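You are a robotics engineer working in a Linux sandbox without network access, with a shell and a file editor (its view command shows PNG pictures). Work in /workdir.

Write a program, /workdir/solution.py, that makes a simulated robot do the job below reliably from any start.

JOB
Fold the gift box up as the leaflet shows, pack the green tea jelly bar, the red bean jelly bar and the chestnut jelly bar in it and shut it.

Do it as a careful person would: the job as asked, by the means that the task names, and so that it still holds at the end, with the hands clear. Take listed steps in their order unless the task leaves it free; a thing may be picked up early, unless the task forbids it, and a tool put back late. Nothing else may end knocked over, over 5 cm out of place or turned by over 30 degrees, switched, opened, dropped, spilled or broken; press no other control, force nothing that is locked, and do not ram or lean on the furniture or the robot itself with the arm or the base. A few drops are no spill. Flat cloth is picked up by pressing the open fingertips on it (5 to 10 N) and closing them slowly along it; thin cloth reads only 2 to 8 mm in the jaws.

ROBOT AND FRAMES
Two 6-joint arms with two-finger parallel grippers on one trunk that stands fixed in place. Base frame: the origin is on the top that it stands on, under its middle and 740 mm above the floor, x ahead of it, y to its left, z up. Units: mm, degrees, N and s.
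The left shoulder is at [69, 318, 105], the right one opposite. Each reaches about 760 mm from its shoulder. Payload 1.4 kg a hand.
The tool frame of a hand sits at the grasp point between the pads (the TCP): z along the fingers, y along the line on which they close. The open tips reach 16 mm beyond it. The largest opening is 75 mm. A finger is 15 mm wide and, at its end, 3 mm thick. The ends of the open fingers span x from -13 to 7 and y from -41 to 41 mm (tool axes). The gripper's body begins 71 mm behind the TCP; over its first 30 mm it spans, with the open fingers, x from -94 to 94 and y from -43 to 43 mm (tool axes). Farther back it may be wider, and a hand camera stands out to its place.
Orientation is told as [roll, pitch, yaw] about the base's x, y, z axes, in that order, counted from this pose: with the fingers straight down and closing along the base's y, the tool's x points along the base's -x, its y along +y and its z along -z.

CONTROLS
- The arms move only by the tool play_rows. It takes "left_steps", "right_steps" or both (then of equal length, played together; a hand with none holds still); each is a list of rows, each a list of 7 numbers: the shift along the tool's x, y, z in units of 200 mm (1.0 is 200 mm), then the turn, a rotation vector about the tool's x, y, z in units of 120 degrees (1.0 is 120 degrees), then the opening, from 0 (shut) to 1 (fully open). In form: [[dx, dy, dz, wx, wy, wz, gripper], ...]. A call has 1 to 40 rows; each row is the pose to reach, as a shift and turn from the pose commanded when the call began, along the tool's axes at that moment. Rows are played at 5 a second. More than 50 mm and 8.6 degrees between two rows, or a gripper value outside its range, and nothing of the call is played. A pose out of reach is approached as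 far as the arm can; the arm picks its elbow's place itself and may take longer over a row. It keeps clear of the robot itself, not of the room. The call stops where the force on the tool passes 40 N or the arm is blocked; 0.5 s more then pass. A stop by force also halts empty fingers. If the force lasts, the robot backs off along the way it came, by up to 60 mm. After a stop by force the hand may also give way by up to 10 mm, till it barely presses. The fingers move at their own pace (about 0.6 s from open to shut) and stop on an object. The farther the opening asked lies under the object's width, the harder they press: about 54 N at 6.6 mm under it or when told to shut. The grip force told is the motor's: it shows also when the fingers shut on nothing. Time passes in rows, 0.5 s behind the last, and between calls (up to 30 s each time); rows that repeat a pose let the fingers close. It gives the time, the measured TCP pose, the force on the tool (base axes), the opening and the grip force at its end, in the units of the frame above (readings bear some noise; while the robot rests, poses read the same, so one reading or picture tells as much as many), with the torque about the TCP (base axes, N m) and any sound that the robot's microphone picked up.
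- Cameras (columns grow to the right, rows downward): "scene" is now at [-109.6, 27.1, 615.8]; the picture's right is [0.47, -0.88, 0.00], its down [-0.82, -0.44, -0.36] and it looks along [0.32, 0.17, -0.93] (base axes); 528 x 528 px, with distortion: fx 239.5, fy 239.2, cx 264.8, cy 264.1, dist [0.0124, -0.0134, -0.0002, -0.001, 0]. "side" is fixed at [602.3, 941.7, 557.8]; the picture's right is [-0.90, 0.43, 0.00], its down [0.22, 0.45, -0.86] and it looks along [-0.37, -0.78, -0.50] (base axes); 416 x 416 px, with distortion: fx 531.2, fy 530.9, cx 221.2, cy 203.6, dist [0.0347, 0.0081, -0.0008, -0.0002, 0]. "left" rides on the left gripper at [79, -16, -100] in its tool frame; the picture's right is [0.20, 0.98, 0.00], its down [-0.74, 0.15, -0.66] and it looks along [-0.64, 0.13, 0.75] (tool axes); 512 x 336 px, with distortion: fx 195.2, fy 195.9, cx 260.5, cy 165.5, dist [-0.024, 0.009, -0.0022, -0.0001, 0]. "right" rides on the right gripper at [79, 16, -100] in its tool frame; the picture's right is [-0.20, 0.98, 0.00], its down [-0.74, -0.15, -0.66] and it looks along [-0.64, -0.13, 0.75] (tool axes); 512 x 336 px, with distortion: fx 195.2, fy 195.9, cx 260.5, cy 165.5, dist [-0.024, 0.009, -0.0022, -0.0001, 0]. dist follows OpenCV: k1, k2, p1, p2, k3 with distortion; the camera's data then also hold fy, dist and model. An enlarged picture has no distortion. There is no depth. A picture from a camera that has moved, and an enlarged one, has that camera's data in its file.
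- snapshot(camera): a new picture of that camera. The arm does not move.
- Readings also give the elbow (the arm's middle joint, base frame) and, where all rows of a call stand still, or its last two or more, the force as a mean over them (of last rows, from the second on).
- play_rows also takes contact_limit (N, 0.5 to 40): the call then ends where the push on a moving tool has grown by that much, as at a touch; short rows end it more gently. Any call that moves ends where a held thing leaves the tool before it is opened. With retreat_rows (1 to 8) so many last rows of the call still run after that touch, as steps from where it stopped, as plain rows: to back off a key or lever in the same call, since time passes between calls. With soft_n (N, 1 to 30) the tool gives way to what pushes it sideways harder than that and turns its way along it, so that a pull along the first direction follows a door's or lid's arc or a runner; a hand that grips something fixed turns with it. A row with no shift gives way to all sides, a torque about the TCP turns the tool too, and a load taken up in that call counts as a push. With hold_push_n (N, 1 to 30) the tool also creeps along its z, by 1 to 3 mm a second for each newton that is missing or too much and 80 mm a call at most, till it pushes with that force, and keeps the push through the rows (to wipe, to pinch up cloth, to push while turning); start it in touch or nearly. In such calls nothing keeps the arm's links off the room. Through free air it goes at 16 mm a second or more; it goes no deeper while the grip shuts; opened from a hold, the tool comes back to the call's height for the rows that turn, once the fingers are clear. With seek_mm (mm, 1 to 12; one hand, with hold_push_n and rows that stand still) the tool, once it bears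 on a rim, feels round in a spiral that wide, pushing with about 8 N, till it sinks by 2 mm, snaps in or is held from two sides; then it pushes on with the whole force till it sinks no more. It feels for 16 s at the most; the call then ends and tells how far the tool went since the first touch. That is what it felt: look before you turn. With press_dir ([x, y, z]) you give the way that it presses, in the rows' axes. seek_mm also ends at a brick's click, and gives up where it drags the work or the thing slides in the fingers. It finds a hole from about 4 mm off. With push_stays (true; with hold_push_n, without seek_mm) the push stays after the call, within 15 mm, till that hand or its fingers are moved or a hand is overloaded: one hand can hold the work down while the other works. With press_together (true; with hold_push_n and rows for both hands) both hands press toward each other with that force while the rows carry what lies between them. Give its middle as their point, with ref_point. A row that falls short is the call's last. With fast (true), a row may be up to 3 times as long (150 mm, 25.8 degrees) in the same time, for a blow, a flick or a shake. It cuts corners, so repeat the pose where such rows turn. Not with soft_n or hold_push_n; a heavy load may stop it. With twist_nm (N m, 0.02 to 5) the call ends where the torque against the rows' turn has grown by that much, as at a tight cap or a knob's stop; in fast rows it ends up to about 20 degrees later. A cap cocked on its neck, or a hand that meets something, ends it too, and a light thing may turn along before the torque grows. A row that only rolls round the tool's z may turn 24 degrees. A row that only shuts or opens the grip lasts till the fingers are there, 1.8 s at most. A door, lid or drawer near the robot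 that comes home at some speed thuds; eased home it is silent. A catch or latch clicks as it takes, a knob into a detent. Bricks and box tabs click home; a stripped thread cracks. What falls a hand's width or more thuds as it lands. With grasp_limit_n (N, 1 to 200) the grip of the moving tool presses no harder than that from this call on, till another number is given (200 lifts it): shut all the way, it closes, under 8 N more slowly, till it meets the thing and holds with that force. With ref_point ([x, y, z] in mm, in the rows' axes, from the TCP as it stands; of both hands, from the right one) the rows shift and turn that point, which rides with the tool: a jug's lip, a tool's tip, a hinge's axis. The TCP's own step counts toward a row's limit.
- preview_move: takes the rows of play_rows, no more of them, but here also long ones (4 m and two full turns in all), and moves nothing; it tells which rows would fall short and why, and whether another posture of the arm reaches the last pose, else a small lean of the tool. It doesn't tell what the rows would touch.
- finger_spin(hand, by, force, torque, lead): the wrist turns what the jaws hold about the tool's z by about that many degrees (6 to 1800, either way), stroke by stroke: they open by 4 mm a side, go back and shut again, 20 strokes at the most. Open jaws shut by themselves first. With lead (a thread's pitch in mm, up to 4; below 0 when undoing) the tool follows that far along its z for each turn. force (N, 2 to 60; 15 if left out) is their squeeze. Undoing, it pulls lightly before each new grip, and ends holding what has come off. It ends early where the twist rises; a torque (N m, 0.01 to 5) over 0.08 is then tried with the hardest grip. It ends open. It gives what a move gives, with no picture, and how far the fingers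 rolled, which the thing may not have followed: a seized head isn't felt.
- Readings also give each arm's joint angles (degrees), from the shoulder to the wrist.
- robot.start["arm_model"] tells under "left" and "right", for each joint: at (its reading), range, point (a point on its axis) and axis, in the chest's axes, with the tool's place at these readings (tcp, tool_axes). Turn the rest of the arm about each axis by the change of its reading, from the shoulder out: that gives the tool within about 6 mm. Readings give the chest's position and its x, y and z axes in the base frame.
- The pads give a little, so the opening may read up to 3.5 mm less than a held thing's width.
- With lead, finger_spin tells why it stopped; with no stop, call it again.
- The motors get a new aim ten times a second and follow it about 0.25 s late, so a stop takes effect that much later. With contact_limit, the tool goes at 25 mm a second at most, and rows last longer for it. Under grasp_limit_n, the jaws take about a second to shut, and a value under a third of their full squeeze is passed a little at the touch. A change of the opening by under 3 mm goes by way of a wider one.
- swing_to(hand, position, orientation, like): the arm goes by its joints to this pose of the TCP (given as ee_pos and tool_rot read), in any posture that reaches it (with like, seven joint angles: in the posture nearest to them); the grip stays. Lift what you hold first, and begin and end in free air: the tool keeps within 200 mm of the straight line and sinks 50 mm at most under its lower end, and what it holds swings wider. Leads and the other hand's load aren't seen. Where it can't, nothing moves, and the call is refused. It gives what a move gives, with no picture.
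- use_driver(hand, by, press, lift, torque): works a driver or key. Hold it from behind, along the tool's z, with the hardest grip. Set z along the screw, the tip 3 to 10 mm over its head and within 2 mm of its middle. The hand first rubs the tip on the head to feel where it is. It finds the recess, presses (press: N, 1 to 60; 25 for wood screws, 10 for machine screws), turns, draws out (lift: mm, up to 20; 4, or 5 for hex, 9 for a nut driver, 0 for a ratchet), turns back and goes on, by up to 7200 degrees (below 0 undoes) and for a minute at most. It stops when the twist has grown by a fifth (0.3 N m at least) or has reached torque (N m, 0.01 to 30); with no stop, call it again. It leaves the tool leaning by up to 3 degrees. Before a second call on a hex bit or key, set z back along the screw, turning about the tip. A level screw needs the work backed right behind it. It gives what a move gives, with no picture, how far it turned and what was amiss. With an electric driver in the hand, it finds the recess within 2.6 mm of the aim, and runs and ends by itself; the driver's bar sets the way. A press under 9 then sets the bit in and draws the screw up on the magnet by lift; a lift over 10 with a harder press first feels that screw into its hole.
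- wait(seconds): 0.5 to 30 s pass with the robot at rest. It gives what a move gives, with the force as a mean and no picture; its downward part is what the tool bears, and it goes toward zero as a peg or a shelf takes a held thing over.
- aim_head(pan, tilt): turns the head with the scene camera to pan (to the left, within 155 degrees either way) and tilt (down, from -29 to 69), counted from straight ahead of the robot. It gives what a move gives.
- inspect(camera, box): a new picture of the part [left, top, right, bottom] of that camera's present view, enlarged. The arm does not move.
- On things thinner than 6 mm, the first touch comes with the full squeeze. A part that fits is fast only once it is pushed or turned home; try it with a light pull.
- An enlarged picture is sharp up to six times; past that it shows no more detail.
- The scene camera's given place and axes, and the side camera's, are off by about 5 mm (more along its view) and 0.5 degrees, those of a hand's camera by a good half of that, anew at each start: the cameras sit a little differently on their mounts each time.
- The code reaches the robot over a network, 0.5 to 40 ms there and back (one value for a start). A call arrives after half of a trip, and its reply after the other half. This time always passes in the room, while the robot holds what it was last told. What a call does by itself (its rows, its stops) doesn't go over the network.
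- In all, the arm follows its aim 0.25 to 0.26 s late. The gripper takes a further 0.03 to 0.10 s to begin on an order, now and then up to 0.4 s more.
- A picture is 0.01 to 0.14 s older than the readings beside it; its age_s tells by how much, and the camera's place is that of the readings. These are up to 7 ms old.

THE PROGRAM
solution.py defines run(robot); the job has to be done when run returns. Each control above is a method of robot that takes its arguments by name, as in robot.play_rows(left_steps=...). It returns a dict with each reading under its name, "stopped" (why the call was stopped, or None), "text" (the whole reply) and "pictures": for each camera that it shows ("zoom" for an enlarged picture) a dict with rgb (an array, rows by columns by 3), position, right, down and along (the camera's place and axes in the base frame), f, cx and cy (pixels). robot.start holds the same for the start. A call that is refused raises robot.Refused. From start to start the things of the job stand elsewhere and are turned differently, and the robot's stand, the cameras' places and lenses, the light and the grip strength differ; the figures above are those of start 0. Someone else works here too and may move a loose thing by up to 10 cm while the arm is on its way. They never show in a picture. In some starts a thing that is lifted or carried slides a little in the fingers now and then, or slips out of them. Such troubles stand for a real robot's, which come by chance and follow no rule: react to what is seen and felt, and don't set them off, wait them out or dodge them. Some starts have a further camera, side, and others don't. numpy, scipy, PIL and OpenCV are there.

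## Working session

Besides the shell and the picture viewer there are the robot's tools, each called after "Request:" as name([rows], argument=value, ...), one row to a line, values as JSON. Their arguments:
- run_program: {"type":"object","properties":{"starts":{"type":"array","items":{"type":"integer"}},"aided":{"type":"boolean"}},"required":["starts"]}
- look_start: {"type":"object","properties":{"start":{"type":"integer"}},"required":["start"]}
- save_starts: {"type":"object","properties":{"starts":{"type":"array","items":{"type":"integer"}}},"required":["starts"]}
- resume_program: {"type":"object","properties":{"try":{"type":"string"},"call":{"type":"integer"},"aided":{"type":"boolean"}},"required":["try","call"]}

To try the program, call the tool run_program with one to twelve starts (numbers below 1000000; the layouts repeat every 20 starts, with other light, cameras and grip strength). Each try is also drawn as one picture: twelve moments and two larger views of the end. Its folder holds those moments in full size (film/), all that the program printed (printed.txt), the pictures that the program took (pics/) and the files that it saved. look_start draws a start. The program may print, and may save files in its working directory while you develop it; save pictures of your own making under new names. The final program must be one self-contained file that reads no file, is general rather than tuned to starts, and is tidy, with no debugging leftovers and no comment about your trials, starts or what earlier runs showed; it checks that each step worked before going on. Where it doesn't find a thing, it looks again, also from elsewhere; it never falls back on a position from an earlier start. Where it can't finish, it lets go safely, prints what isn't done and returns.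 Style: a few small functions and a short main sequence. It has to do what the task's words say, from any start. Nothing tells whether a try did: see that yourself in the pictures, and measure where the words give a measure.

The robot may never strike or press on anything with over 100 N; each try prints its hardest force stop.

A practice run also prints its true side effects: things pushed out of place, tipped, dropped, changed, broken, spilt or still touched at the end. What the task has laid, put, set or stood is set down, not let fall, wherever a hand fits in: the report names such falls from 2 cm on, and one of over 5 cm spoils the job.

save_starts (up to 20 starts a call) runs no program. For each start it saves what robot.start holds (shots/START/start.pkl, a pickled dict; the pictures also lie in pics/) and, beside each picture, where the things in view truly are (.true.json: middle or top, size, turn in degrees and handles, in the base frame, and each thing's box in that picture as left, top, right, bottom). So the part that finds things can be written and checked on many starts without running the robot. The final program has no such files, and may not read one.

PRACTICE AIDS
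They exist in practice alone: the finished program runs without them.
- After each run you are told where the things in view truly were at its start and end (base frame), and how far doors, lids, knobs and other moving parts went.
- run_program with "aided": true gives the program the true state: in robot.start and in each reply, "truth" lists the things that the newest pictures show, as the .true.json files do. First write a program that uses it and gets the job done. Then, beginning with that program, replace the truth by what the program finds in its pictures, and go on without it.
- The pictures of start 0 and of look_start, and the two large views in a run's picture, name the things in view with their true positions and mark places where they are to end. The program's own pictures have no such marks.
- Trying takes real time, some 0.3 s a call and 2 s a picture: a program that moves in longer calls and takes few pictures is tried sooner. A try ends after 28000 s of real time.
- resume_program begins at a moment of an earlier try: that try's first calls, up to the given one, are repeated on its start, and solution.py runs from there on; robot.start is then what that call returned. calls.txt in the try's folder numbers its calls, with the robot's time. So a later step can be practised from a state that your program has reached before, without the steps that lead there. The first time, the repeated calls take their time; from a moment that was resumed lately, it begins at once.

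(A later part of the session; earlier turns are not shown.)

```bash
cd /workdir; ls; cat mv.py
```

```text
__pycache__
boxm.py
cal0.pkl
chk.py
fit.py
fit0.pkl
grip.py
kin.py
lib.py
mv.py
pics
runs
shots
solution.py
start0
steps.py
t1.py
t2.py
t3.py
t4.py
t5.py
t6.py
tmp
viz.py
import numpy as np, pickle
from lib import rv,logR,A,rpy2R,project,short,OFF0,KP
from kin import Kin
np.set_printoptions(precision=1,suppress=True,linewidth=200)
L,R='left','right'; SG={L:1,R:-1}; OTHER={L:R,R:L}
TIP=A(-3,0,16)
def Rz(a): return rv([0,0,a])
def orient(lx,ly,cam): return rv([-ly,lx,0])@Rz(cam)@np.diag([1.,-1,-1])
class Way:
    def __init__(s,p,R,w=0,F=(0,0,0),pad=0): s.p=np.array(p,float); s.R=R; s.w=w; s.F=np.array(F,float); s.pad=pad; s.t=TIP+A(0,pad*w/2,0)
    def mix(a,b,t): return Way(a.p+(b.p-a.p)*t,a.R@rv(logR(a.R.T@b.R)*t),a.w+(b.w-a.w)*t,a.F+(b.F-a.F)*t,a.pad+(b.pad-a.pad)*t)
    def but(s,dp=(0,0,0),F=None,w=None): return Way(s.p+dp,s.R,s.w if w is None else w,s.F if F is None else F,s.pad)
class Frame:
    def __init__(s,x,y,yaw,z=0): s.o=A(x,y,z); s.R=Rz(yaw); s.yaw=yaw
    def way(s,h,X,Y,z,lean=(0,0),cam=90,w=0,F=(0,0,0),pad=0):
        m=SG[h]; return Way(s.o+s.R@A(X,m*Y,z),s.R@orient(lean[0],m*lean[1],m*cam),w,s.R@A(F[0],m*F[1],F[2]),m*pad)
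    def local(s,h,p,point=True): return s.R.T@(p-s.o*point)*A(1,SG[h],1)
class G:
    def __init__(s,robot,off=OFF0,at=None):
        s.robot=robot; s.r=dict(robot.start); s.cams=dict(robot.start.get('pictures',{})); s.off=off
        st=pickle.load(open('/workdir/shots/0/start.pkl','rb')); s.k={h:Kin(st,h) for h in (L,R)}
        s.cmd={}; s.way={}; s.box=Frame(0,0,0); s.sounds=[]
        for h in (L,R): s.sync(h)
        if at:
            s.cmd,s.way=pickle.load(open(f'/workdir/runs/{at[0]}_start0/st{at[1]}.pkl','rb'))
        s.n=at[1] if at else 0
    def sync(s,h):
        s.cmd[h]=(np.array(s.r[h+'_ee_pos']),rpy2R(s.r[h+'_tool_rot'])); p,Rm=s.true(h)
        s.way[h]=Way(p,Rm,s.way[h].w if h in s.way else s.r[h+'_gripper_width'])
    def q(s,h):
        return s.k[h].ik(np.array(s.r[h+'_ee_pos']),rpy2R(s.r[h+'_tool_rot']),np.array(s.r[h+'_joint angles'])[[0,1,3,4,5,6]])[0]
    def true(s,h,pad=0):
        p,Rm=s.k[h].fk(s.q(h)+s.off[h]); return p+Rm@(TIP+A(0,pad*s.r[h+'_gripper_width']/2,0)),Rm
    def tip(s,h): return s.box.local(h,s.true(h,s.way[h].pad)[0])
    def aim(s,h,w,q0):
        k=s.k[h]; q,e=k.ik(w.p-w.R@w.t,w.R,q0)
        qc=q+np.degrees(k.jac(q)[2].T@np.r_[w.F,np.cross(w.R@w.t,w.F)]/1000/KP)-s.off[h]
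        if e>1 or k.margin(qc).min()<0: print('IK!',h,w.p,qc,round(e))
        return k.fk(qc),q
    def call(s,name,**kw):
        x=getattr(s.robot,name)(**kw); s.n+=1; s.r.update(x); return x
    def go(s,step=40,astep=8,hold=0,**kw):
        W={h:[s.way[h]]+list(kw.pop(h)) for h in (L,R) if h in kw}; rows={h:[] for h in W}; q={h:s.q(h) for h in W}
        N=max(map(len,W.values()))
        for h in W: W[h]+=[W[h][-1]]*(N-len(W[h]))
        for i in range(1,N):
            ends={h:(rows[h][-1][1] if rows[h] else s.cmd[h],s.aim(h,w[i],q[h])[0]) for h,w in W.items()}
            n=int(np.ceil(max(max(.1,(np.linalg.norm(w[i].p-w[i-1].p)+np.linalg.norm(w[i].t-w[i-1].t)+2*np.linalg.norm(w[i].F-w[i-1].F))/step,abs(w[i].w-w[i-1].w)/step,np.linalg.norm(ends[h][1][0]-ends[h][0][0])/45,np.linalg.norm(logR(ends[h][0][1].T@ends[h][1][1]))/min(astep,7.5)) for h,w in W.items())))
            while True:
                seg={h:[(x,s.aim(h,x,q[h])) for x in (w[i-1].mix(w[i],k/n) for k in range(1,n+1))] for h,w in W.items()}
                cc={h:[ends[h][0]]+[c for _,(c,_) in seg[h]] for h in W}
                if all(np.linalg.norm(a[0]-b[0])<49 and np.linalg.norm(logR(a[1].T@b[1]))<8.4 for h in W for a,b in zip(cc[h],cc[h][1:])): break
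                n+=1
                if n>60: raise RuntimeError('jump')
            for h in W: rows[h]+=[(x,c) for x,(c,_) in seg[h]]; q[h]=seg[h][-1][1][1]
        for h in W: rows[h]+=[rows[h][-1]]*hold
        N=len(next(iter(rows.values()))); i=0
        while i<N:
            n=min(40,N-i)
            while any(np.linalg.norm(logR(s.cmd[h][1].T@c[1]))>110 for h in W for _,c in rows[h][i:i+n]): n-=1
            args={}
            for h in W:
                p0,R0=s.cmd[h]
                args[h+'_steps']=[[float(v) for v in (*(R0.T@(p-p0)/200),*(logR(R0.T@Rm)/120),min(1,max(0,x.w/75)))] for x,(p,Rm) in rows[h][i:i+n]]
            x=s.call('play_rows',**args,**kw); i+=n
            for h in W: s.way[h],s.cmd[h]=rows[h][i-1]
            bad=[l for l in x['text'].split('\n') if 'reach' in l or 'sound' in l or 'heard' in l or 'click' in l]
            if bad or x['stopped']: print('!!',bad,x['stopped'])
            fail=x['stopped'] or any('reach' in b for b in bad)
            if fail:
                for h in W: s.sync(h)
            pickle.dump((s.cmd,s.way),open(f'st{s.n}.pkl','wb'))
            if fail: return False
        return True
    def snap(s,name):
        s.cams[name]=s.call('snapshot',camera=name)['pictures'][name]; s.save(); return s.cams[name]
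    def save(s): pickle.dump((s.cmd,s.way),open(f'st{s.n}.pkl','wb'))
    def zoom(s,name,P,half):
        if name not in s.cams: s.snap(name)
        c=s.cams[name]; u=project(c,P); k=half*c['f']/((np.array(P)-c['position'])@c['along']); H,W=c['rgb'].shape[:2]
        k=min(k,H/2-1); u=np.clip(u,k,[W-k,H-k])
        x=s.call('inspect',camera=name,box=[int(u[0]-k),int(u[1]-k),int(u[0]+k),int(u[1]+k)]); s.save(); return x['pictures']['zoom']
    def T(s): return {short(t['name']):t for t in s.r.get('truth',[])}
    def ang(s,n): return s.T().get(n,{}).get('now',-99)
    def tbox(s,near=0):
        t=s.T().get('giftbox')
        if t: s.box=Frame(*t['centre'][:2],(t['yaw']-90-near+90)%180-90+near)
        return s.box
    def rep(s,tag,*hs):
        T=s.T(); t=T.get('giftbox'); 
        print(f"#{s.n} {tag}:",*[f"{h[0]} tip{s.tip(h).round()} F{s.box.local(h,np.array(s.r[h+'_force']),0).round()}"+(f" w{s.r[h+'_gripper_width']:.0f}" if s.way[h].w else '') for h in hs],
          f"box({t['centre'][0]:.0f},{t['centre'][1]:.0f},{t['centre'][2]:.0f}|{t['yaw']-90:.0f},{t['tilt']})" if t else '',*[f"{n}={t['now']:.0f}" for n,t in T.items() if abs(t.get('now',0))>2])
```

```bash
cd /workdir; cat steps.py; echo ------; cat solution.py; cat viz.py
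```

```text
from mv import *
def cs(a): return np.cos(np.radians(a)),np.sin(np.radians(a))
def hold(g,h,X,Y,N=20,lean=(-15,25),cam=90,Fxy=(0,0),via=True):
    W=lambda z,F=(0,0,0): g.box.way(h,X,Y,z,lean,cam,F=F)
    if via: g.go(**{h:[W(70),W(8)]})
    g.go(**{h:[W(0),W(-1,(*Fxy,-N))]},step=8,hold=1)
def release(g,h,up=70):
    w=g.way[h]; g.go(**{h:[w.but(F=(0,0,0)),w.but((0,0,8),F=(0,0,0))]},step=8); g.go(**{h:[g.way[h].but((0,0,up-8))]})
def front(g,h=R):
    B=g.tbox(); o=OTHER[h]
    W=lambda X,z,F=(0,0,0),lx=0,Y=22,ly=0: B.way(h,X+3,Y,z,(lx,ly),90,0,F)
    g.go(**{h:[W(114,50),W(114,4)]}); g.go(**{h:[W(114,-5,(0,0,-4))]},step=5,hold=1); g.rep('table',h)
    g.go(**{h:[W(107.5,g.tip(h)[2],(-3,0,-3)),W(103,g.tip(h)[2],(-12,0,-2))]},step=8,hold=1); g.rep('edge',h)
    X0,_,z0=g.tip(h)-A(3+51,0,0)
    def edge(a,N=12): c,s=cs(a); return W(X0+51*c,z0+51*s,(-N*c-3*s,0,-N*s+3*c))
    g.go(**{h:[edge(a) for a in (8,16,24,32)]},step=8); g.rep('lift',h)
    got=np.degrees(np.arcsin((g.tip(h)[2]-z0)/51)); g.go(**{h:[edge(32+min(12,32-got))]},step=8); g.rep('lift',h)
    g.go(**{h:[edge(24,3),W(X0+66,z0+16),W(X0+66,z0+2,lx=12,ly=8)]},step=15); g.rep('set',h)
    if g.ang('front')<3: return
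    def face(a,N=3.5,r=39):
        c,s=cs(a); lx=np.interp(a,[90,135],[20,10])
        if a<90: return W(X0+51*c,z0+min(51*s-7,39),(-np.interp(a,[20,60],[7,N]),0,np.interp(a,[20,60],[2,0])),np.interp(a,[10,50],[12,20]),ly=np.interp(a,[10,50],[8,22]))
        return W(X0+r*c,z0+2+r*s,(-N*s,0,N*c),lx,ly=22)
    g.go(**{h:[face(a) for a in (10,18,25,35,50,65,80,90,105,120)]},step=10); g.rep('face',h,o)
    g.zoom('side',B.o+A(40,0,0),150)
    for a,N in ((135,3),(142,4),(148,5),(153,7),(157,9),(160,12),(162,16),(164,20)):
        g.go(**{h:[face(a,N,44)]},step=8,hold=1); g.rep(f'press{a}',h)
        if g.ang('front')>152: break
    g.zoom('side',B.o+A(40,0,0),150)
    g.go(**{h:[face(150,3,45),face(130,2,45),face(110,1,45),face(90,0,45),W(90,45,lx=20,ly=20)]},step=12); g.rep('rest',h)
    release(g,o,25); g.go(**{o:[B.way(o,-30,40,90,(-15,25)),B.way(o,0,170,90,(0,15))]}); g.zoom('side',B.o+A(40,0,0),150); g.rep('rest')

def park(g,h,Y=170,X=0): g.go(**{h:[g.way[h].but((0,0,max(0,80-g.way[h].p[2])),F=(0,0,0)),Frame(230,0,0).way(h,X,Y+60,110,(0,20),90,g.way[h].w)]})
def tyaw(g):
    T=g.T(); t=T['giftbox']; return t['centre'][0],t['centre'][1],t['yaw']-90
def carry(g,h,a,b,cam,v=35):
    """pinch the front wall with the box at pose a, slide it to pose b"""
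    def W(p,z,w,u=58):
        F=Frame(*p); return Way(F.o+F.R@A(u,v,z),F.R@orient(0,0,cam),w)
    g.go(**{h:[W(a,85,36),W(a,22,36)]})
    g.go(**{h:[W(a,22,0)]},hold=2); g.rep('pinch',h)
    n=int(abs(b[2]-a[2])/7+1); a=np.array(a,float); b=np.array(b,float)
    g.go(**{h:[W(a+(b-a)*k/n,22,0) for k in range(1,n+1)]},hold=1); g.rep('turned',h)
    g.go(**{h:[W(b,22,36)]},hold=1); g.go(**{h:[W(b,85,36)]})
def look(g,cam='scene',half=190):
    g.zoom(cam,g.box.o+A(0,0,30),half)

def park(g,*hs):
    g.go(**{h:[g.way[h].but((0,0,max(0,80-g.way[h].p[2])),F=(0,0,0)),Frame(230,0,0).way(h,0,290,100,(0,15),130,g.way[h].w)] for h in hs})
def lidway(g,h,a,N=1.2):
    t=[-9,0,30,60,90,115,135,150]; I=lambda v: np.interp(a,t,v)
    r=I([168,168,168,150,105,65,43,43]); c,s=cs(a)
    return g.box.way(h,56+r*c+2*s,I([68,68,66,62,58,50,40,40]),r*s-2*c,(I([0,0,5,15,28,24,15,10]),I([60,60,62,60,45,30,22,20])),180,0,(-N*s,0,N*c))
def hold2(g,h,Y=45,N=22,lean=(-20,15)):
    W=lambda z,F=(0,0,0): g.box.way(h,-z*.2,Y+z*.27,z,lean,180,F=F)
    g.go(**{h:[W(85),W(8)]}); g.go(**{h:[W(0),W(-1,(0,0,-N))]},step=8,hold=1)
def back(g,h=R):
    o=OTHER[h]; B=g.tbox()
    w=lidway(g,h,-9,0); out=w.but(B.R@A(0,SG[h]*60,0))
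    g.go(**{h:[out.but(B.R@A(0,SG[h]*50,110)),out]})
    hold(g,o,-15,45,20,(-12,28)); g.rep('hold',o,h)
    g.go(**{h:[w]+[lidway(g,h,a) for a in (0,15,30,45,60)]},step=25); g.rep('60',h); look(g,'side')
    g.go(**{h:[lidway(g,h,a,1.6) for a in (75,90,98)]},step=25,hold=1); g.rep('100',h); look(g,'side')
    g.go(**{h:[lidway(g,h,a,0) for a in (90,75,60,45)]},step=40); g.rep('back',h)
    release(g,o,75); g.tbox(); hold2(g,o,175,24,(-15,30)); g.rep('hold',o,h)
    g.go(**{h:[lidway(g,h,a,N) for a,N in ((60,1),(75,1.3),(90,1.6),(103,2),(115,2.6),(125,3.2),(135,4))]},step=20); g.rep('135',h); look(g,'side')
    for a,N in ((143,5),(149,6)):
        g.go(**{h:[lidway(g,h,a,N)]},step=8,hold=1); g.rep(f'press{a}',h)
    g.go(**{h:[g.way[h]]},hold=15); g.rep('dwell',h); look(g,'scene',100)
    w=lidway(g,h,75,0).but(B.R@A(15,0,0))
    g.go(**{h:[lidway(g,h,a,0) for a in (135,115,100,90)]+[w,w.but(B.R@A(0,SG[h]*120,-30))]},step=30); g.rep('rest',h); look(g,'side')
def earway(g,h,a,back,N=1.3,z=14):
    m=1 if back else -1; c,s=cs(a); I=lambda *v: np.interp(a,[-25,40,95],v)
    lean,cam=((-6,I(48,52,57)),182) if back else ((I(-15,-12,-14),I(35,45,54)),I(200,185,180))
    return g.box.way(h,m*(58-42*s+5*c),93+42*c+5*s,z,lean,cam,0,(-m*N*c,-N*s,0))
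def bothway(g,h,Y,w,z=16,F=0): return g.box.way(h,0,Y,z,(np.interp(Y,[60,130],[-2,-10]),np.interp(Y,[60,130],[22,35])),90,w,(0,-F,0))
def ears(g,h):
    B=g.tbox(); out=lambda w,Y,z,X=0: w.but(B.R@A(X,SG[h]*Y,z),F=(0,0,0))
    w=earway(g,h,-28,0,0); g.go(**{h:[out(w,0,80,-38),out(w,0,0,-38),w]})
    g.go(**{h:[earway(g,h,a,0) for a in (-10,10,30,50,70,85,95)]},step=20); g.rep('ear',h)
    w=earway(g,h,-28,1,0); e=out(g.way[h],75,15)
    g.go(**{h:[e,out(w,45,10),w]})
    g.go(**{h:[earway(g,h,a,1) for a in (-10,10,30,50,70,85,98)]},step=20); g.rep('ear',h)
    g.go(**{h:[out(g.way[h],70,25),bothway(g,h,150,72,70)]}); g.rep('rest',h); look(g,half=150)
    g.go(**{h:[bothway(g,h,142,72),bothway(g,h,120,70),bothway(g,h,108,48,F=1.5),bothway(g,h,90,42,F=2)]},step=15); g.rep('both',h)
    g.go(**{h:[bothway(g,h,74,48,F=1.5),bothway(g,h,64,60,F=1)]},step=10,hold=4); g.rep('both',h)
    g.go(**{h:[bothway(g,h,64,44),bothway(g,h,70,30,68)]},step=25); g.rep('up',h)
def square(g,h):
    W=lambda z,w,F=0: g.box.way(h,0,99,z,(-3,5),90,w,(0,0,-F))
    g.go(**{h:[W(70,62),W(58,62)]}); g.go(**{h:[W(53,60,1),W(49,48,4),W(44,38,7),W(41,34,8)]},step=4,hold=2); g.rep('square',h); look(g,'side',130)
    g.go(**{h:[W(48,34),W(75,34)]},step=15); g.go(**{h:[bothway(g,h,170,0,90)]}); g.rep('rest',h)
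def sidelift(g,h):
    B=g.box; W=lambda Y,z,F=(0,0,0),ly=8: B.way(h,0,Y+3,z,(0,ly),180,0,(0,*F[1:]))
    g.go(**{h:[W(210,70),W(210,4)]}); g.go(**{h:[W(210,-5,(0,0,-4))]},step=5,hold=1); g.rep('table',h)
    z=g.tip(h)[2]; g.go(**{h:[W(202,z,(0,-2,-3)),W(198,z,(0,-4.5,-2))]},step=8,hold=1); g.rep('edge',h)
    _,Y0,z0=g.tip(h)-A(0,3+106.5,0)
    def edge(a,N=4.5): c,s=cs(a); return W(Y0+106*c,z0+106*s,(0,-N*c-1.2*s,-N*s+1.2*c),8-a*.3)
    g.go(**{h:[edge(a) for a in (4,10,17,24)]},step=8); g.rep('lift',h)
    g.go(**{h:[edge(a) for a in (30,35)]},step=8,hold=2); g.rep('lift',h)
    g.go(**{h:[edge(26,1.5),W(Y0+122,z0+35),W(Y0+122,z0+5,ly=30),W(Y0+118,z0+5,ly=54)]},step=15); g.rep('set',h)
    return Y0,z0
def raiseway(g,h,a):
    c,s=cs(a); I=lambda *v: np.interp(a,[1,15,30,50,75,100],v); r=I(96,92,89,88,88,88); N=1.3
    return g.box.way(h,I(0,0,0,0,-5,-10),96+r*c,1+r*s,(I(0,0,0,-5,-20,-24),I(54,54,50,42,36,34)),180,0,(0,-N*max(s,.4),N*c),-1)
def rollway(g,h,f):
    c,s=cs(f); I=lambda *v: np.interp(f,[20,45,90,120,150,180],v)
    return g.box.way(h,-10,93-35*s+I(5,4,1,-1,-2,-3),52+35*c+I(1,2,3,1,0,0),(-24,I(35,32,22,12,5,0)),180,I(30,45,42,36,22,6),(0,I(-2.8,-2.2,0,0,0,0),I(-1,-2.2,-3,-1.5,0,0)),-1)
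def side(g,h):
    sidelift(g,h)
    g.go(**{h:[raiseway(g,h,a) for a in (1,8,15,30,45,60)]},step=15); g.rep('raise',h); look(g,'side',130)
    g.go(**{h:[raiseway(g,h,a) for a in (75,88,100)]},step=15,hold=1); g.rep('raise',h); look(g,'scene',150)
    g.go(**{h:[rollway(g,h,f) for f in (35,50,70,90)]},step=12,hold=1); g.rep('roll90',h); look(g,'side',130); look(g,'scene',150)
    g.go(**{h:[rollway(g,h,f) for f in (105,120,135,150)]},step=10,hold=1); g.rep('roll150',h); look(g,'side',130)
    g.go(**{h:[rollway(g,h,f) for f in (165,180)]+[rollway(g,h,180).but(w=0)]},step=8,hold=3); g.rep('pinch',h); look(g,'side',130)
    w=g.box.way(h,-10,93,17,(-24,0),180,30); g.go(**{h:[w]},step=10); g.go(**{h:[w.but(g.box.R@A(-25,0,70))]}); g.rep('rest',h); look(g,'side',130); look(g,'scene',150)
------
import sys; sys.path.insert(0,'/workdir')
from steps import *
def run(robot):
    g=G(robot,at=('038',136)); g.snap('scene'); B=g.tbox(); h=L; o=R
    g.go(**{h:[rollway(g,h,f) for f in (105,115)]},step=10,hold=1); g.rep('roll115',h)
    release(g,o,70); g.tbox(); g.rep('free',h)
    W=lambda z,w,F=0: g.box.way(o,-1,95,z,(-20,5),180,w,(0,0,-F))
    g.go(**{o:[W(70,40),W(14,40)]}); g.go(**{o:[W(14,0)]},hold=2,grasp_limit_n=12); g.rep('grab',o); look(g,'scene',150)
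    g.go(**{o:[W(6,0,3),W(0,0,6),W(-1,0,15)]},step=5,hold=2); g.rep('down',o); look(g,'scene',150)
    g.go(**{h:[rollway(g,h,f) for f in (135,150)]},step=10,hold=1,grasp_limit_n=200); g.rep('roll150',h); look(g,'side',130)
    g.go(**{h:[rollway(g,h,f) for f in (165,180)]},step=8,hold=1); g.rep('180',h)
    g.go(**{h:[rollway(g,h,180).but(w=0.01)]},step=8,hold=3); g.rep('pinch',h); look(g,'side',130)
    g.go(**{h:[rollway(g,h,180).but(w=0.01,F=(0,0,-12))]},step=8,hold=3); g.rep('press',h); look(g,'side',130)
    w=g.box.way(h,-10,93,17,(-24,0),180,30); g.go(**{h:[w]},step=10); g.go(**{h:[w.but(g.box.R@A(-25,0,70))]}); g.rep('rest',h); look(g,'side',130); look(g,'scene',150)
import numpy as np, json, cv2, sys, glob
from PIL import Image
def load(p):
    c=json.load(open(p.replace('.png','.json'))); c['rgb']=np.array(Image.open(p).convert('RGB')); return c
def project(c,P):
    P=np.asarray(P,float)-np.array(c['position'])
    x=P@np.array(c['right']); y=P@np.array(c['down']); z=P@np.array(c['along'])
    x=x/z;y=y/z
    if 'dist' in c:
        k1,k2,p1,p2,k3=c['dist']; r=x*x+y*y; k=1+k1*r+k2*r*r+k3*r**3
        x,y=x*k+2*p1*x*y+p2*(r+2*x*x),y*k+p1*(r+2*y*y)+2*p2*x*y
    return np.stack([c['f']*x+c['cx'],c.get('fy',c['f'])*y+c['cy']],-1)
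def tile(paths,out,cols=3,h=528):
    ims=[np.array(Image.open(p).convert('RGB')) if isinstance(p,str) else p for p in paths]
    ims=[cv2.resize(i,(int(i.shape[1]*h/i.shape[0]),h),interpolation=cv2.INTER_AREA if i.shape[0]>h else cv2.INTER_CUBIC) for i in ims]
    for i,p in zip(ims,paths):
        if isinstance(p,str): cv2.putText(i,p.split('/')[-1][:-4],(4,16),0,0.5,(255,255,0),1)
    rows=[np.hstack(ims[i:i+cols]) for i in range(0,len(ims),cols)]
    W=max(r.shape[1] for r in rows)
    Image.fromarray(np.vstack([np.pad(r,((0,0),(0,W-r.shape[1]),(0,0))) for r in rows])).save(out)
if __name__=='__main__':
    d=sorted(glob.glob('runs/*'))[-1] if sys.argv[1]=='last' else glob.glob('runs/'+sys.argv[1]+'*')[0]
    cols=int(sys.argv[2]); h=int(sys.argv[3])
    ps=[p for p in sorted(glob.glob(d+'/pics/*.png')) if '/000_' not in p]
    if len(sys.argv)>4: ps=eval('ps['+sys.argv[4]+']')
    print(d,len(ps)); tile(ps,'tmp/a.png',cols,h)
def overlay(c,polys,k=2,col=(255,0,255)):
    im=cv2.resize(c['rgb'],None,fx=k,fy=k,interpolation=cv2.INTER_CUBIC)
    for P in polys:
        Q=np.vstack([np.linspace(P[i],P[(i+1)%len(P)],6) for i in range(len(P))])
        if (((Q-c['position'])@np.array(c['along']))<10).any(): continue
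        cv2.polylines(im,[np.int32((project(c,Q)*k+(k-1)/2)*16)],True,col,1,cv2.LINE_AA,4)
    return im
```

```bash
cd /workdir; python3 viz.py 039 3 400; cat runs/039_start0/printed.txt; cat boxm.py; cat lib.py | head -80; cat kin.py
```

```text
runs/039_start0 9
#138 roll115: l tip[-14.  62.  40.] F[-0.  1.  2.] w37 box(269,0,1|-180,0) Rwalltop=34 Rinner=85 Rfrontear=89 Router=88 Lfrontear=77 Rbackear=89 Lbackear=79 front=74 back=74
#140 free: l tip[-14.  62.  40.] F[0. 1. 1.] w37 box(269,0,1|-180,0) Rwalltop=34 Rinner=86 Rfrontear=89 Router=88 Rbackear=89 Lfrontear=77 Lbackear=79 front=75 back=75
#142 grab: r tip[-1. 97. 14.] F[-0. -0. -0.] box(267,0,4|-179,2) Rinner=95 Rwalltop=30 Rfrontear=89 Router=89 Lfrontear=88 Lbackear=79 Rbackear=89 front=75
#144 down: r tip[-0. 97. -0.] F[ 0. -0. 16.] box(267,0,4|-179,2) Rinner=95 Rwalltop=31 Rfrontear=89 Router=89 Lfrontear=88 Lbackear=70 Rbackear=89 front=89
#146 roll150: l tip[-13.  73.  28.] F[-1.  2.  4.] w24 box(267,0,1|-179,0) Rinner=113 Rwalltop=32 Rfrontear=90 Router=90 Lfrontear=88 Lbackear=68 Rbackear=89 front=89
#149 180: l tip[-12.  89.  25.] F[-2.  3.  4.] w8 box(267,0,1|-179,0) Rwalltop=47 Rinner=126 Rfrontear=90 Router=90 Lfrontear=88 Lbackear=68 Rbackear=90 front=89
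#150 pinch: l tip[-13.  89.  25.] F[-0.  2.  5.] w7 box(267,0,1|-179,0) Rwalltop=52 Rinner=124 Rfrontear=90 Router=90 Lfrontear=88 Lbackear=68 Rbackear=90 front=89
#152 press: l tip[-15.  89.  23.] F[-2.  3. 16.] w7 box(267,0,1|-179,0) Rinner=121 Rwalltop=56 Rfrontear=90 Router=90 Lfrontear=88 Lbackear=67 Rbackear=90 front=89
#155 rest: l tip[-38.  94.  85.] F[-1.  1. -1.] w30 box(267,0,5|-179,2) Lfrontear=88 Louter=3 Lbackear=67 Rinner=70 Rfrontear=87 Rwalltop=28 Router=51 Rbackear=80 front=89
import numpy as np
from lib import rv
def mirror(P): return [(u,-v) for u,v in P]
# flat outline of each panel in the box frame (u toward front wall, v left); hinge point, hinge axis (+ = folding up), parent
def panels():
    P={}
    P['base']=(None,None,None,[(56,95.5),(-56,95.5),(-56,-95.5),(56,-95.5)])
    P['front']=('base',(56,0),(0,-1),[(56,93),(107.5,93),(107.5,10.5),(100,7.5),(97,0),(100,-7.5),(107.5,-10.5),(107.5,-93),(56,-93)])
    P['back']=('base',(-56,0),(0,1),[(-56,93),(-107.5,93),(-107.5,-93),(-56,-93)])
    P['lid']=('back',(-107.5,0),(0,1),[(-107.5,88),(-216,88),(-216,-88),(-107.5,-88)])
    P['tuck']=('lid',(-216,0),(0,1),[(-216,83),(-241,83),(-252,80),(-260,72),(-263,61),(-263,-61),(-260,-72),(-252,-80),(-241,-83),(-216,-83)])
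    for n,s in (('L',1),('R',-1)):
        f=lambda Q:[(u,s*v) for u,v in Q]
        P['fear'+n]=('front',(0,93*s),(s,0),f([(58,93),(58,141),(62,144.5),(90.5,144.5),(104,120),(106,93)]))
        P['bear'+n]=('back',(0,93*s),(s,0),f([(-58,93),(-58,141),(-62,144.5),(-90.5,144.5),(-104,120),(-106,93)]))
        P['outer'+n]=('base',(0,95.5*s),(s,0),f([(56.5,95.5),(56.5,147),(-56.5,147),(-56.5,95.5)]))
        P['top'+n]=('outer'+n,(0,147*s),(s,0),f([(54,147),(53.7,152),(-53.7,152),(-54,147)]))
        P['inner'+n]=('top'+n,(0,152*s),(s,0),f([(53.7,152),(51,202),(-51,202),(-53.7,152)]))
        P['wing'+n]=('lid',(0,88*s),(s,0),f([(-109.5,88),(-110.5,94),(-114,101),(-121,109),(-131,117),(-143,124.5),(-155,131),(-196,131),(-212,88)]))
    return P
PAN=panels()
def frames(ang):
    F={}
    for n,(par,pt,ax,_) in PAN.items():
        if par is None: F[n]=(np.eye(3),np.zeros(3)); continue
        R,t=F[par]; Q=rv(np.array([*ax,0.])*ang.get(n,0)); p=np.array([*pt,1.])
        F[n]=(R@Q,t+R@(p-Q@p))
    return F
def outlines(ang,x,y,yaw,z=2.):
    Rb=rv([0,0,yaw]); c=np.array([x,y,0.])
    return {n:(np.array([[u,v,z] for u,v in PAN[n][3]])@R.T+t)@Rb.T+c for n,(R,t) in frames(ang).items()}
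import numpy as np, json, time
from scipy.spatial.transform import Rotation as Rot
np.set_printoptions(precision=1,suppress=True,linewidth=200)
DOWN=np.diag([-1.,1.,-1.])
HANDS=('left','right')
def rpy2R(rpy): return Rot.from_euler('xyz',rpy,degrees=True).as_matrix()@DOWN
def R2rpy(R): return Rot.from_matrix(R@DOWN).as_euler('xyz',degrees=True)
def rv(v): return Rot.from_rotvec(np.asarray(v,float),degrees=True).as_matrix()
def logR(R): return Rot.from_matrix(R).as_rotvec(degrees=True)
def A(*x): return np.array(x,float)
def project(c,P):
    P=np.asarray(P,float)-np.array(c['position'])
    x=P@np.array(c['right']); y=P@np.array(c['down']); z=P@np.array(c['along'])
    x=x/z;y=y/z
    if 'dist' in c:
        k1,k2,p1,p2,k3=c['dist']; r=x*x+y*y; k=1+k1*r+k2*r*r+k3*r**3
        x,y=x*k+2*p1*x*y+p2*(r+2*x*x),y*k+p1*(r+2*y*y)+2*p2*x*y
    return np.stack([c['f']*x+c['cx'],c.get('fy',c['f'])*y+c['cy']],-1)
def short(n): return n.replace('gift box ','').replace('left ','R').replace('right ','L').replace(' wall','').replace(' ','')
class Rig:
    def __init__(s,robot):
        s.robot=robot; s.r=robot.start; s.cams=dict(robot.start['pictures'])
        s.cmd={h:(s.pos(h),s.rot(h),min(1,s.r[h+'_gripper_width']/75)) for h in HANDS}
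    def pos(s,h): return np.array(s.r[h+'_ee_pos'])
    def rot(s,h): return rpy2R(s.r[h+'_tool_rot'])
    def path(s,step=30,astep=8,hold=0,quiet=False,**kw):
        W={h:[s.cmd[h]]+list(kw.pop(h)) for h in HANDS if h in kw}
        for h,w in W.items():
            for i in range(1,len(w)):
                x=tuple(w[i])+(None,)*3; w[i]=tuple(w[i-1][j] if x[j] is None else x[j] for j in range(3))
        rows={h:[] for h in W}
        for i in range(1,len(next(iter(W.values())))):
            n=int(max(max(1,np.ceil(np.linalg.norm(w[i][0]-w[i-1][0])/step),np.ceil(np.linalg.norm(logR(w[i-1][1].T@w[i][1]))/astep)) for w in W.values()))
            for h,w in W.items():
                a,b=w[i-1],w[i]; d=logR(a[1].T@b[1])
                rows[h]+=[(a[0]+(b[0]-a[0])*k/n,a[1]@rv(d*k/n),b[2]) for k in range(1,n+1)]
        for h in W: rows[h]+=[rows[h][-1]]*hold
        N=len(next(iter(rows.values()))); i=0
        while i<N:
            n=min(40,N-i)
            while any(np.linalg.norm(logR(s.cmd[h][1].T@x[1]))>110 or np.abs(s.cmd[h][1].T@(x[0]-s.cmd[h][0])).max()>600 for h in W for x in rows[h][i:i+n]): n-=1
            args={}
            for h in W:
                p0,R0,_=s.cmd[h]
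                args[h+'_steps']=[[float(x) for x in (*(R0.T@(p-p0)/200),*(logR(R0.T@R)/120),g)] for p,R,g in rows[h][i:i+n]]
            s.r=s.robot.play_rows(**args,**kw)
            for h in W: s.cmd[h]=rows[h][i+n-1]
            i+=n
            bad=[l for l in s.r['text'].split('\n') if 'reach' in l or 'sound' in l or 'heard' in l]
            if bad: print('!!',bad)
            if s.r['stopped'] or any('reach' in b for b in bad):
                for h in W: s.cmd[h]=(s.pos(h),s.rot(h),s.cmd[h][2])
                break
        if not quiet:
            for h in W: s.show(h)
        return s.r
    def move(s,h,p=None,R=None,g=None,**kw): return s.path(**{h:[(p,R,g)]},**kw)
    def show(s,h):
        r=s.r
        print(f"t={r['clock']:.0f}",h[0],'cmd',s.cmd[h][0],'d',s.pos(h)-s.cmd[h][0],logR(s.rot(h)@s.cmd[h][1].T),'F',r[h+'_force'],'w',r[h+'_gripper_width'],r['stopped'] or '')
    def snap(s,name):
        x=s.robot.snapshot(camera=name); s.r={**s.r,**x}; s.cams[name]=x['pictures'][name]; return s.cams[name]
    def zoom(s,name,P,half):
        c=s.cams[name]; u=project(c,P); k=half*c['f']/((np.array(P)-c['position'])@c['along']); H,W=c['rgb'].shape[:2]
        k=min(k,H/2-1); u=np.clip(u,k,[W-k,H-k])
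        s.r={**s.r,**s.robot.inspect(camera=name,box=[int(u[0]-k),int(u[1]-k),int(u[0]+k),int(u[1]+k)])}; return s.r['pictures']['zoom']
    def truth(s):
        T=s.r.get('truth',[])
        print('   T',*[f"box{t['centre']} {t['yaw']-90:.0f} tilt{t['tilt']}" for t in T if t['name']=='gift box'],*[f"{short(t['name'])}={t['now']:.0f}" for t in T if t.get('now')])
from kin import Kin
KP=A(80,80,80,10,10,10)
class Cal(Rig):
    """poses are true fingertip poses"""
    def __init__(s,robot,off):
        Rig.__init__(s,robot); import pickle
        st=pickle.load(open('/workdir/shots/0/start.pkl','rb')); s.k={h:Kin(st,h) for h in HANDS}; s.off=off
    def q(s,h): return np.array(s.r[h+'_joint angles'])[[0,1,3,4,5,6]]
    def true(s,h,tip=A(0,0,16)):
        q,_=s.k[h].ik(s.pos(h),s.rot(h),s.q(h)); p,R=s.k[h].fk(q+s.off[h]); return p+R@tip,R
    def aim(s,h,p,R,g,F=None,tip=A(0,0,16)):
import numpy as np
from scipy.spatial.transform import Rotation as Rot
J=[0,1,3,4,5,6]
def skew(a): return np.array([[0,-a[2],a[1]],[a[2],0,-a[0]],[-a[1],a[0],0]])
class Kin:
    def __init__(s,start,h):
        m=start['arm_model'][h]; c=np.array(start['chest position'])
        s.at=np.array(m['at'])[J]; s.ax=np.array(m['axis'])[J]; s.ax/=np.linalg.norm(s.ax,axis=1)[:,None]
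        s.pt=np.array(m['point'])[J]+c; s.rng=np.array(m['range'])[J]
        s.p0=np.array(m['tcp'])+c; s.R0=Rot.from_matrix(np.array(m['tool_axes']).T).as_matrix()
        s.K=[skew(a) for a in s.ax]; s.K2=[k@k for k in s.K]
    def fk(s,q,full=False):
        R=np.eye(3); t=np.zeros(3); A=[];P=[];Fr=[]
        for i in range(6):
            A.append(R@s.ax[i]); P.append(R@s.pt[i]+t)
            a=np.radians(q[i]-s.at[i]); Q=np.eye(3)+np.sin(a)*s.K[i]+(1-np.cos(a))*s.K2[i]
            t=t+R@(s.pt[i]-Q@s.pt[i]); R=R@Q; Fr.append((R,t))
        p=R@s.p0+t; Rt=R@s.R0
        return (p,Rt,np.array(A),np.array(P),Fr) if full else (p,Rt)
    def jac(s,q):
        p,R,A,P,_=s.fk(q,True)
        return p,R,np.vstack([np.cross(A,p-P).T,A.T])
    def ik(s,p,R,q0=None,clip=False):
        q=np.array(s.at if q0 is None else q0,float)
        for it in range(60):
            pc,Rc,Jm=s.jac(q)
            e=np.r_[p-pc,200*Rot.from_matrix(R@Rc.T).as_rotvec()]
            if np.linalg.norm(e)<0.05: break
            Jm[3:]*=200
            d=np.degrees(np.linalg.solve(Jm.T@Jm+25*np.eye(6),Jm.T@e))
            q=q+d*min(1,20/np.abs(d).max())
            if clip: q=np.clip(q,s.rng[:,0],s.rng[:,1])
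        return q,np.linalg.norm(e)
    def margin(s,q): return np.minimum(q-s.rng[:,0],s.rng[:,1]-q)
```

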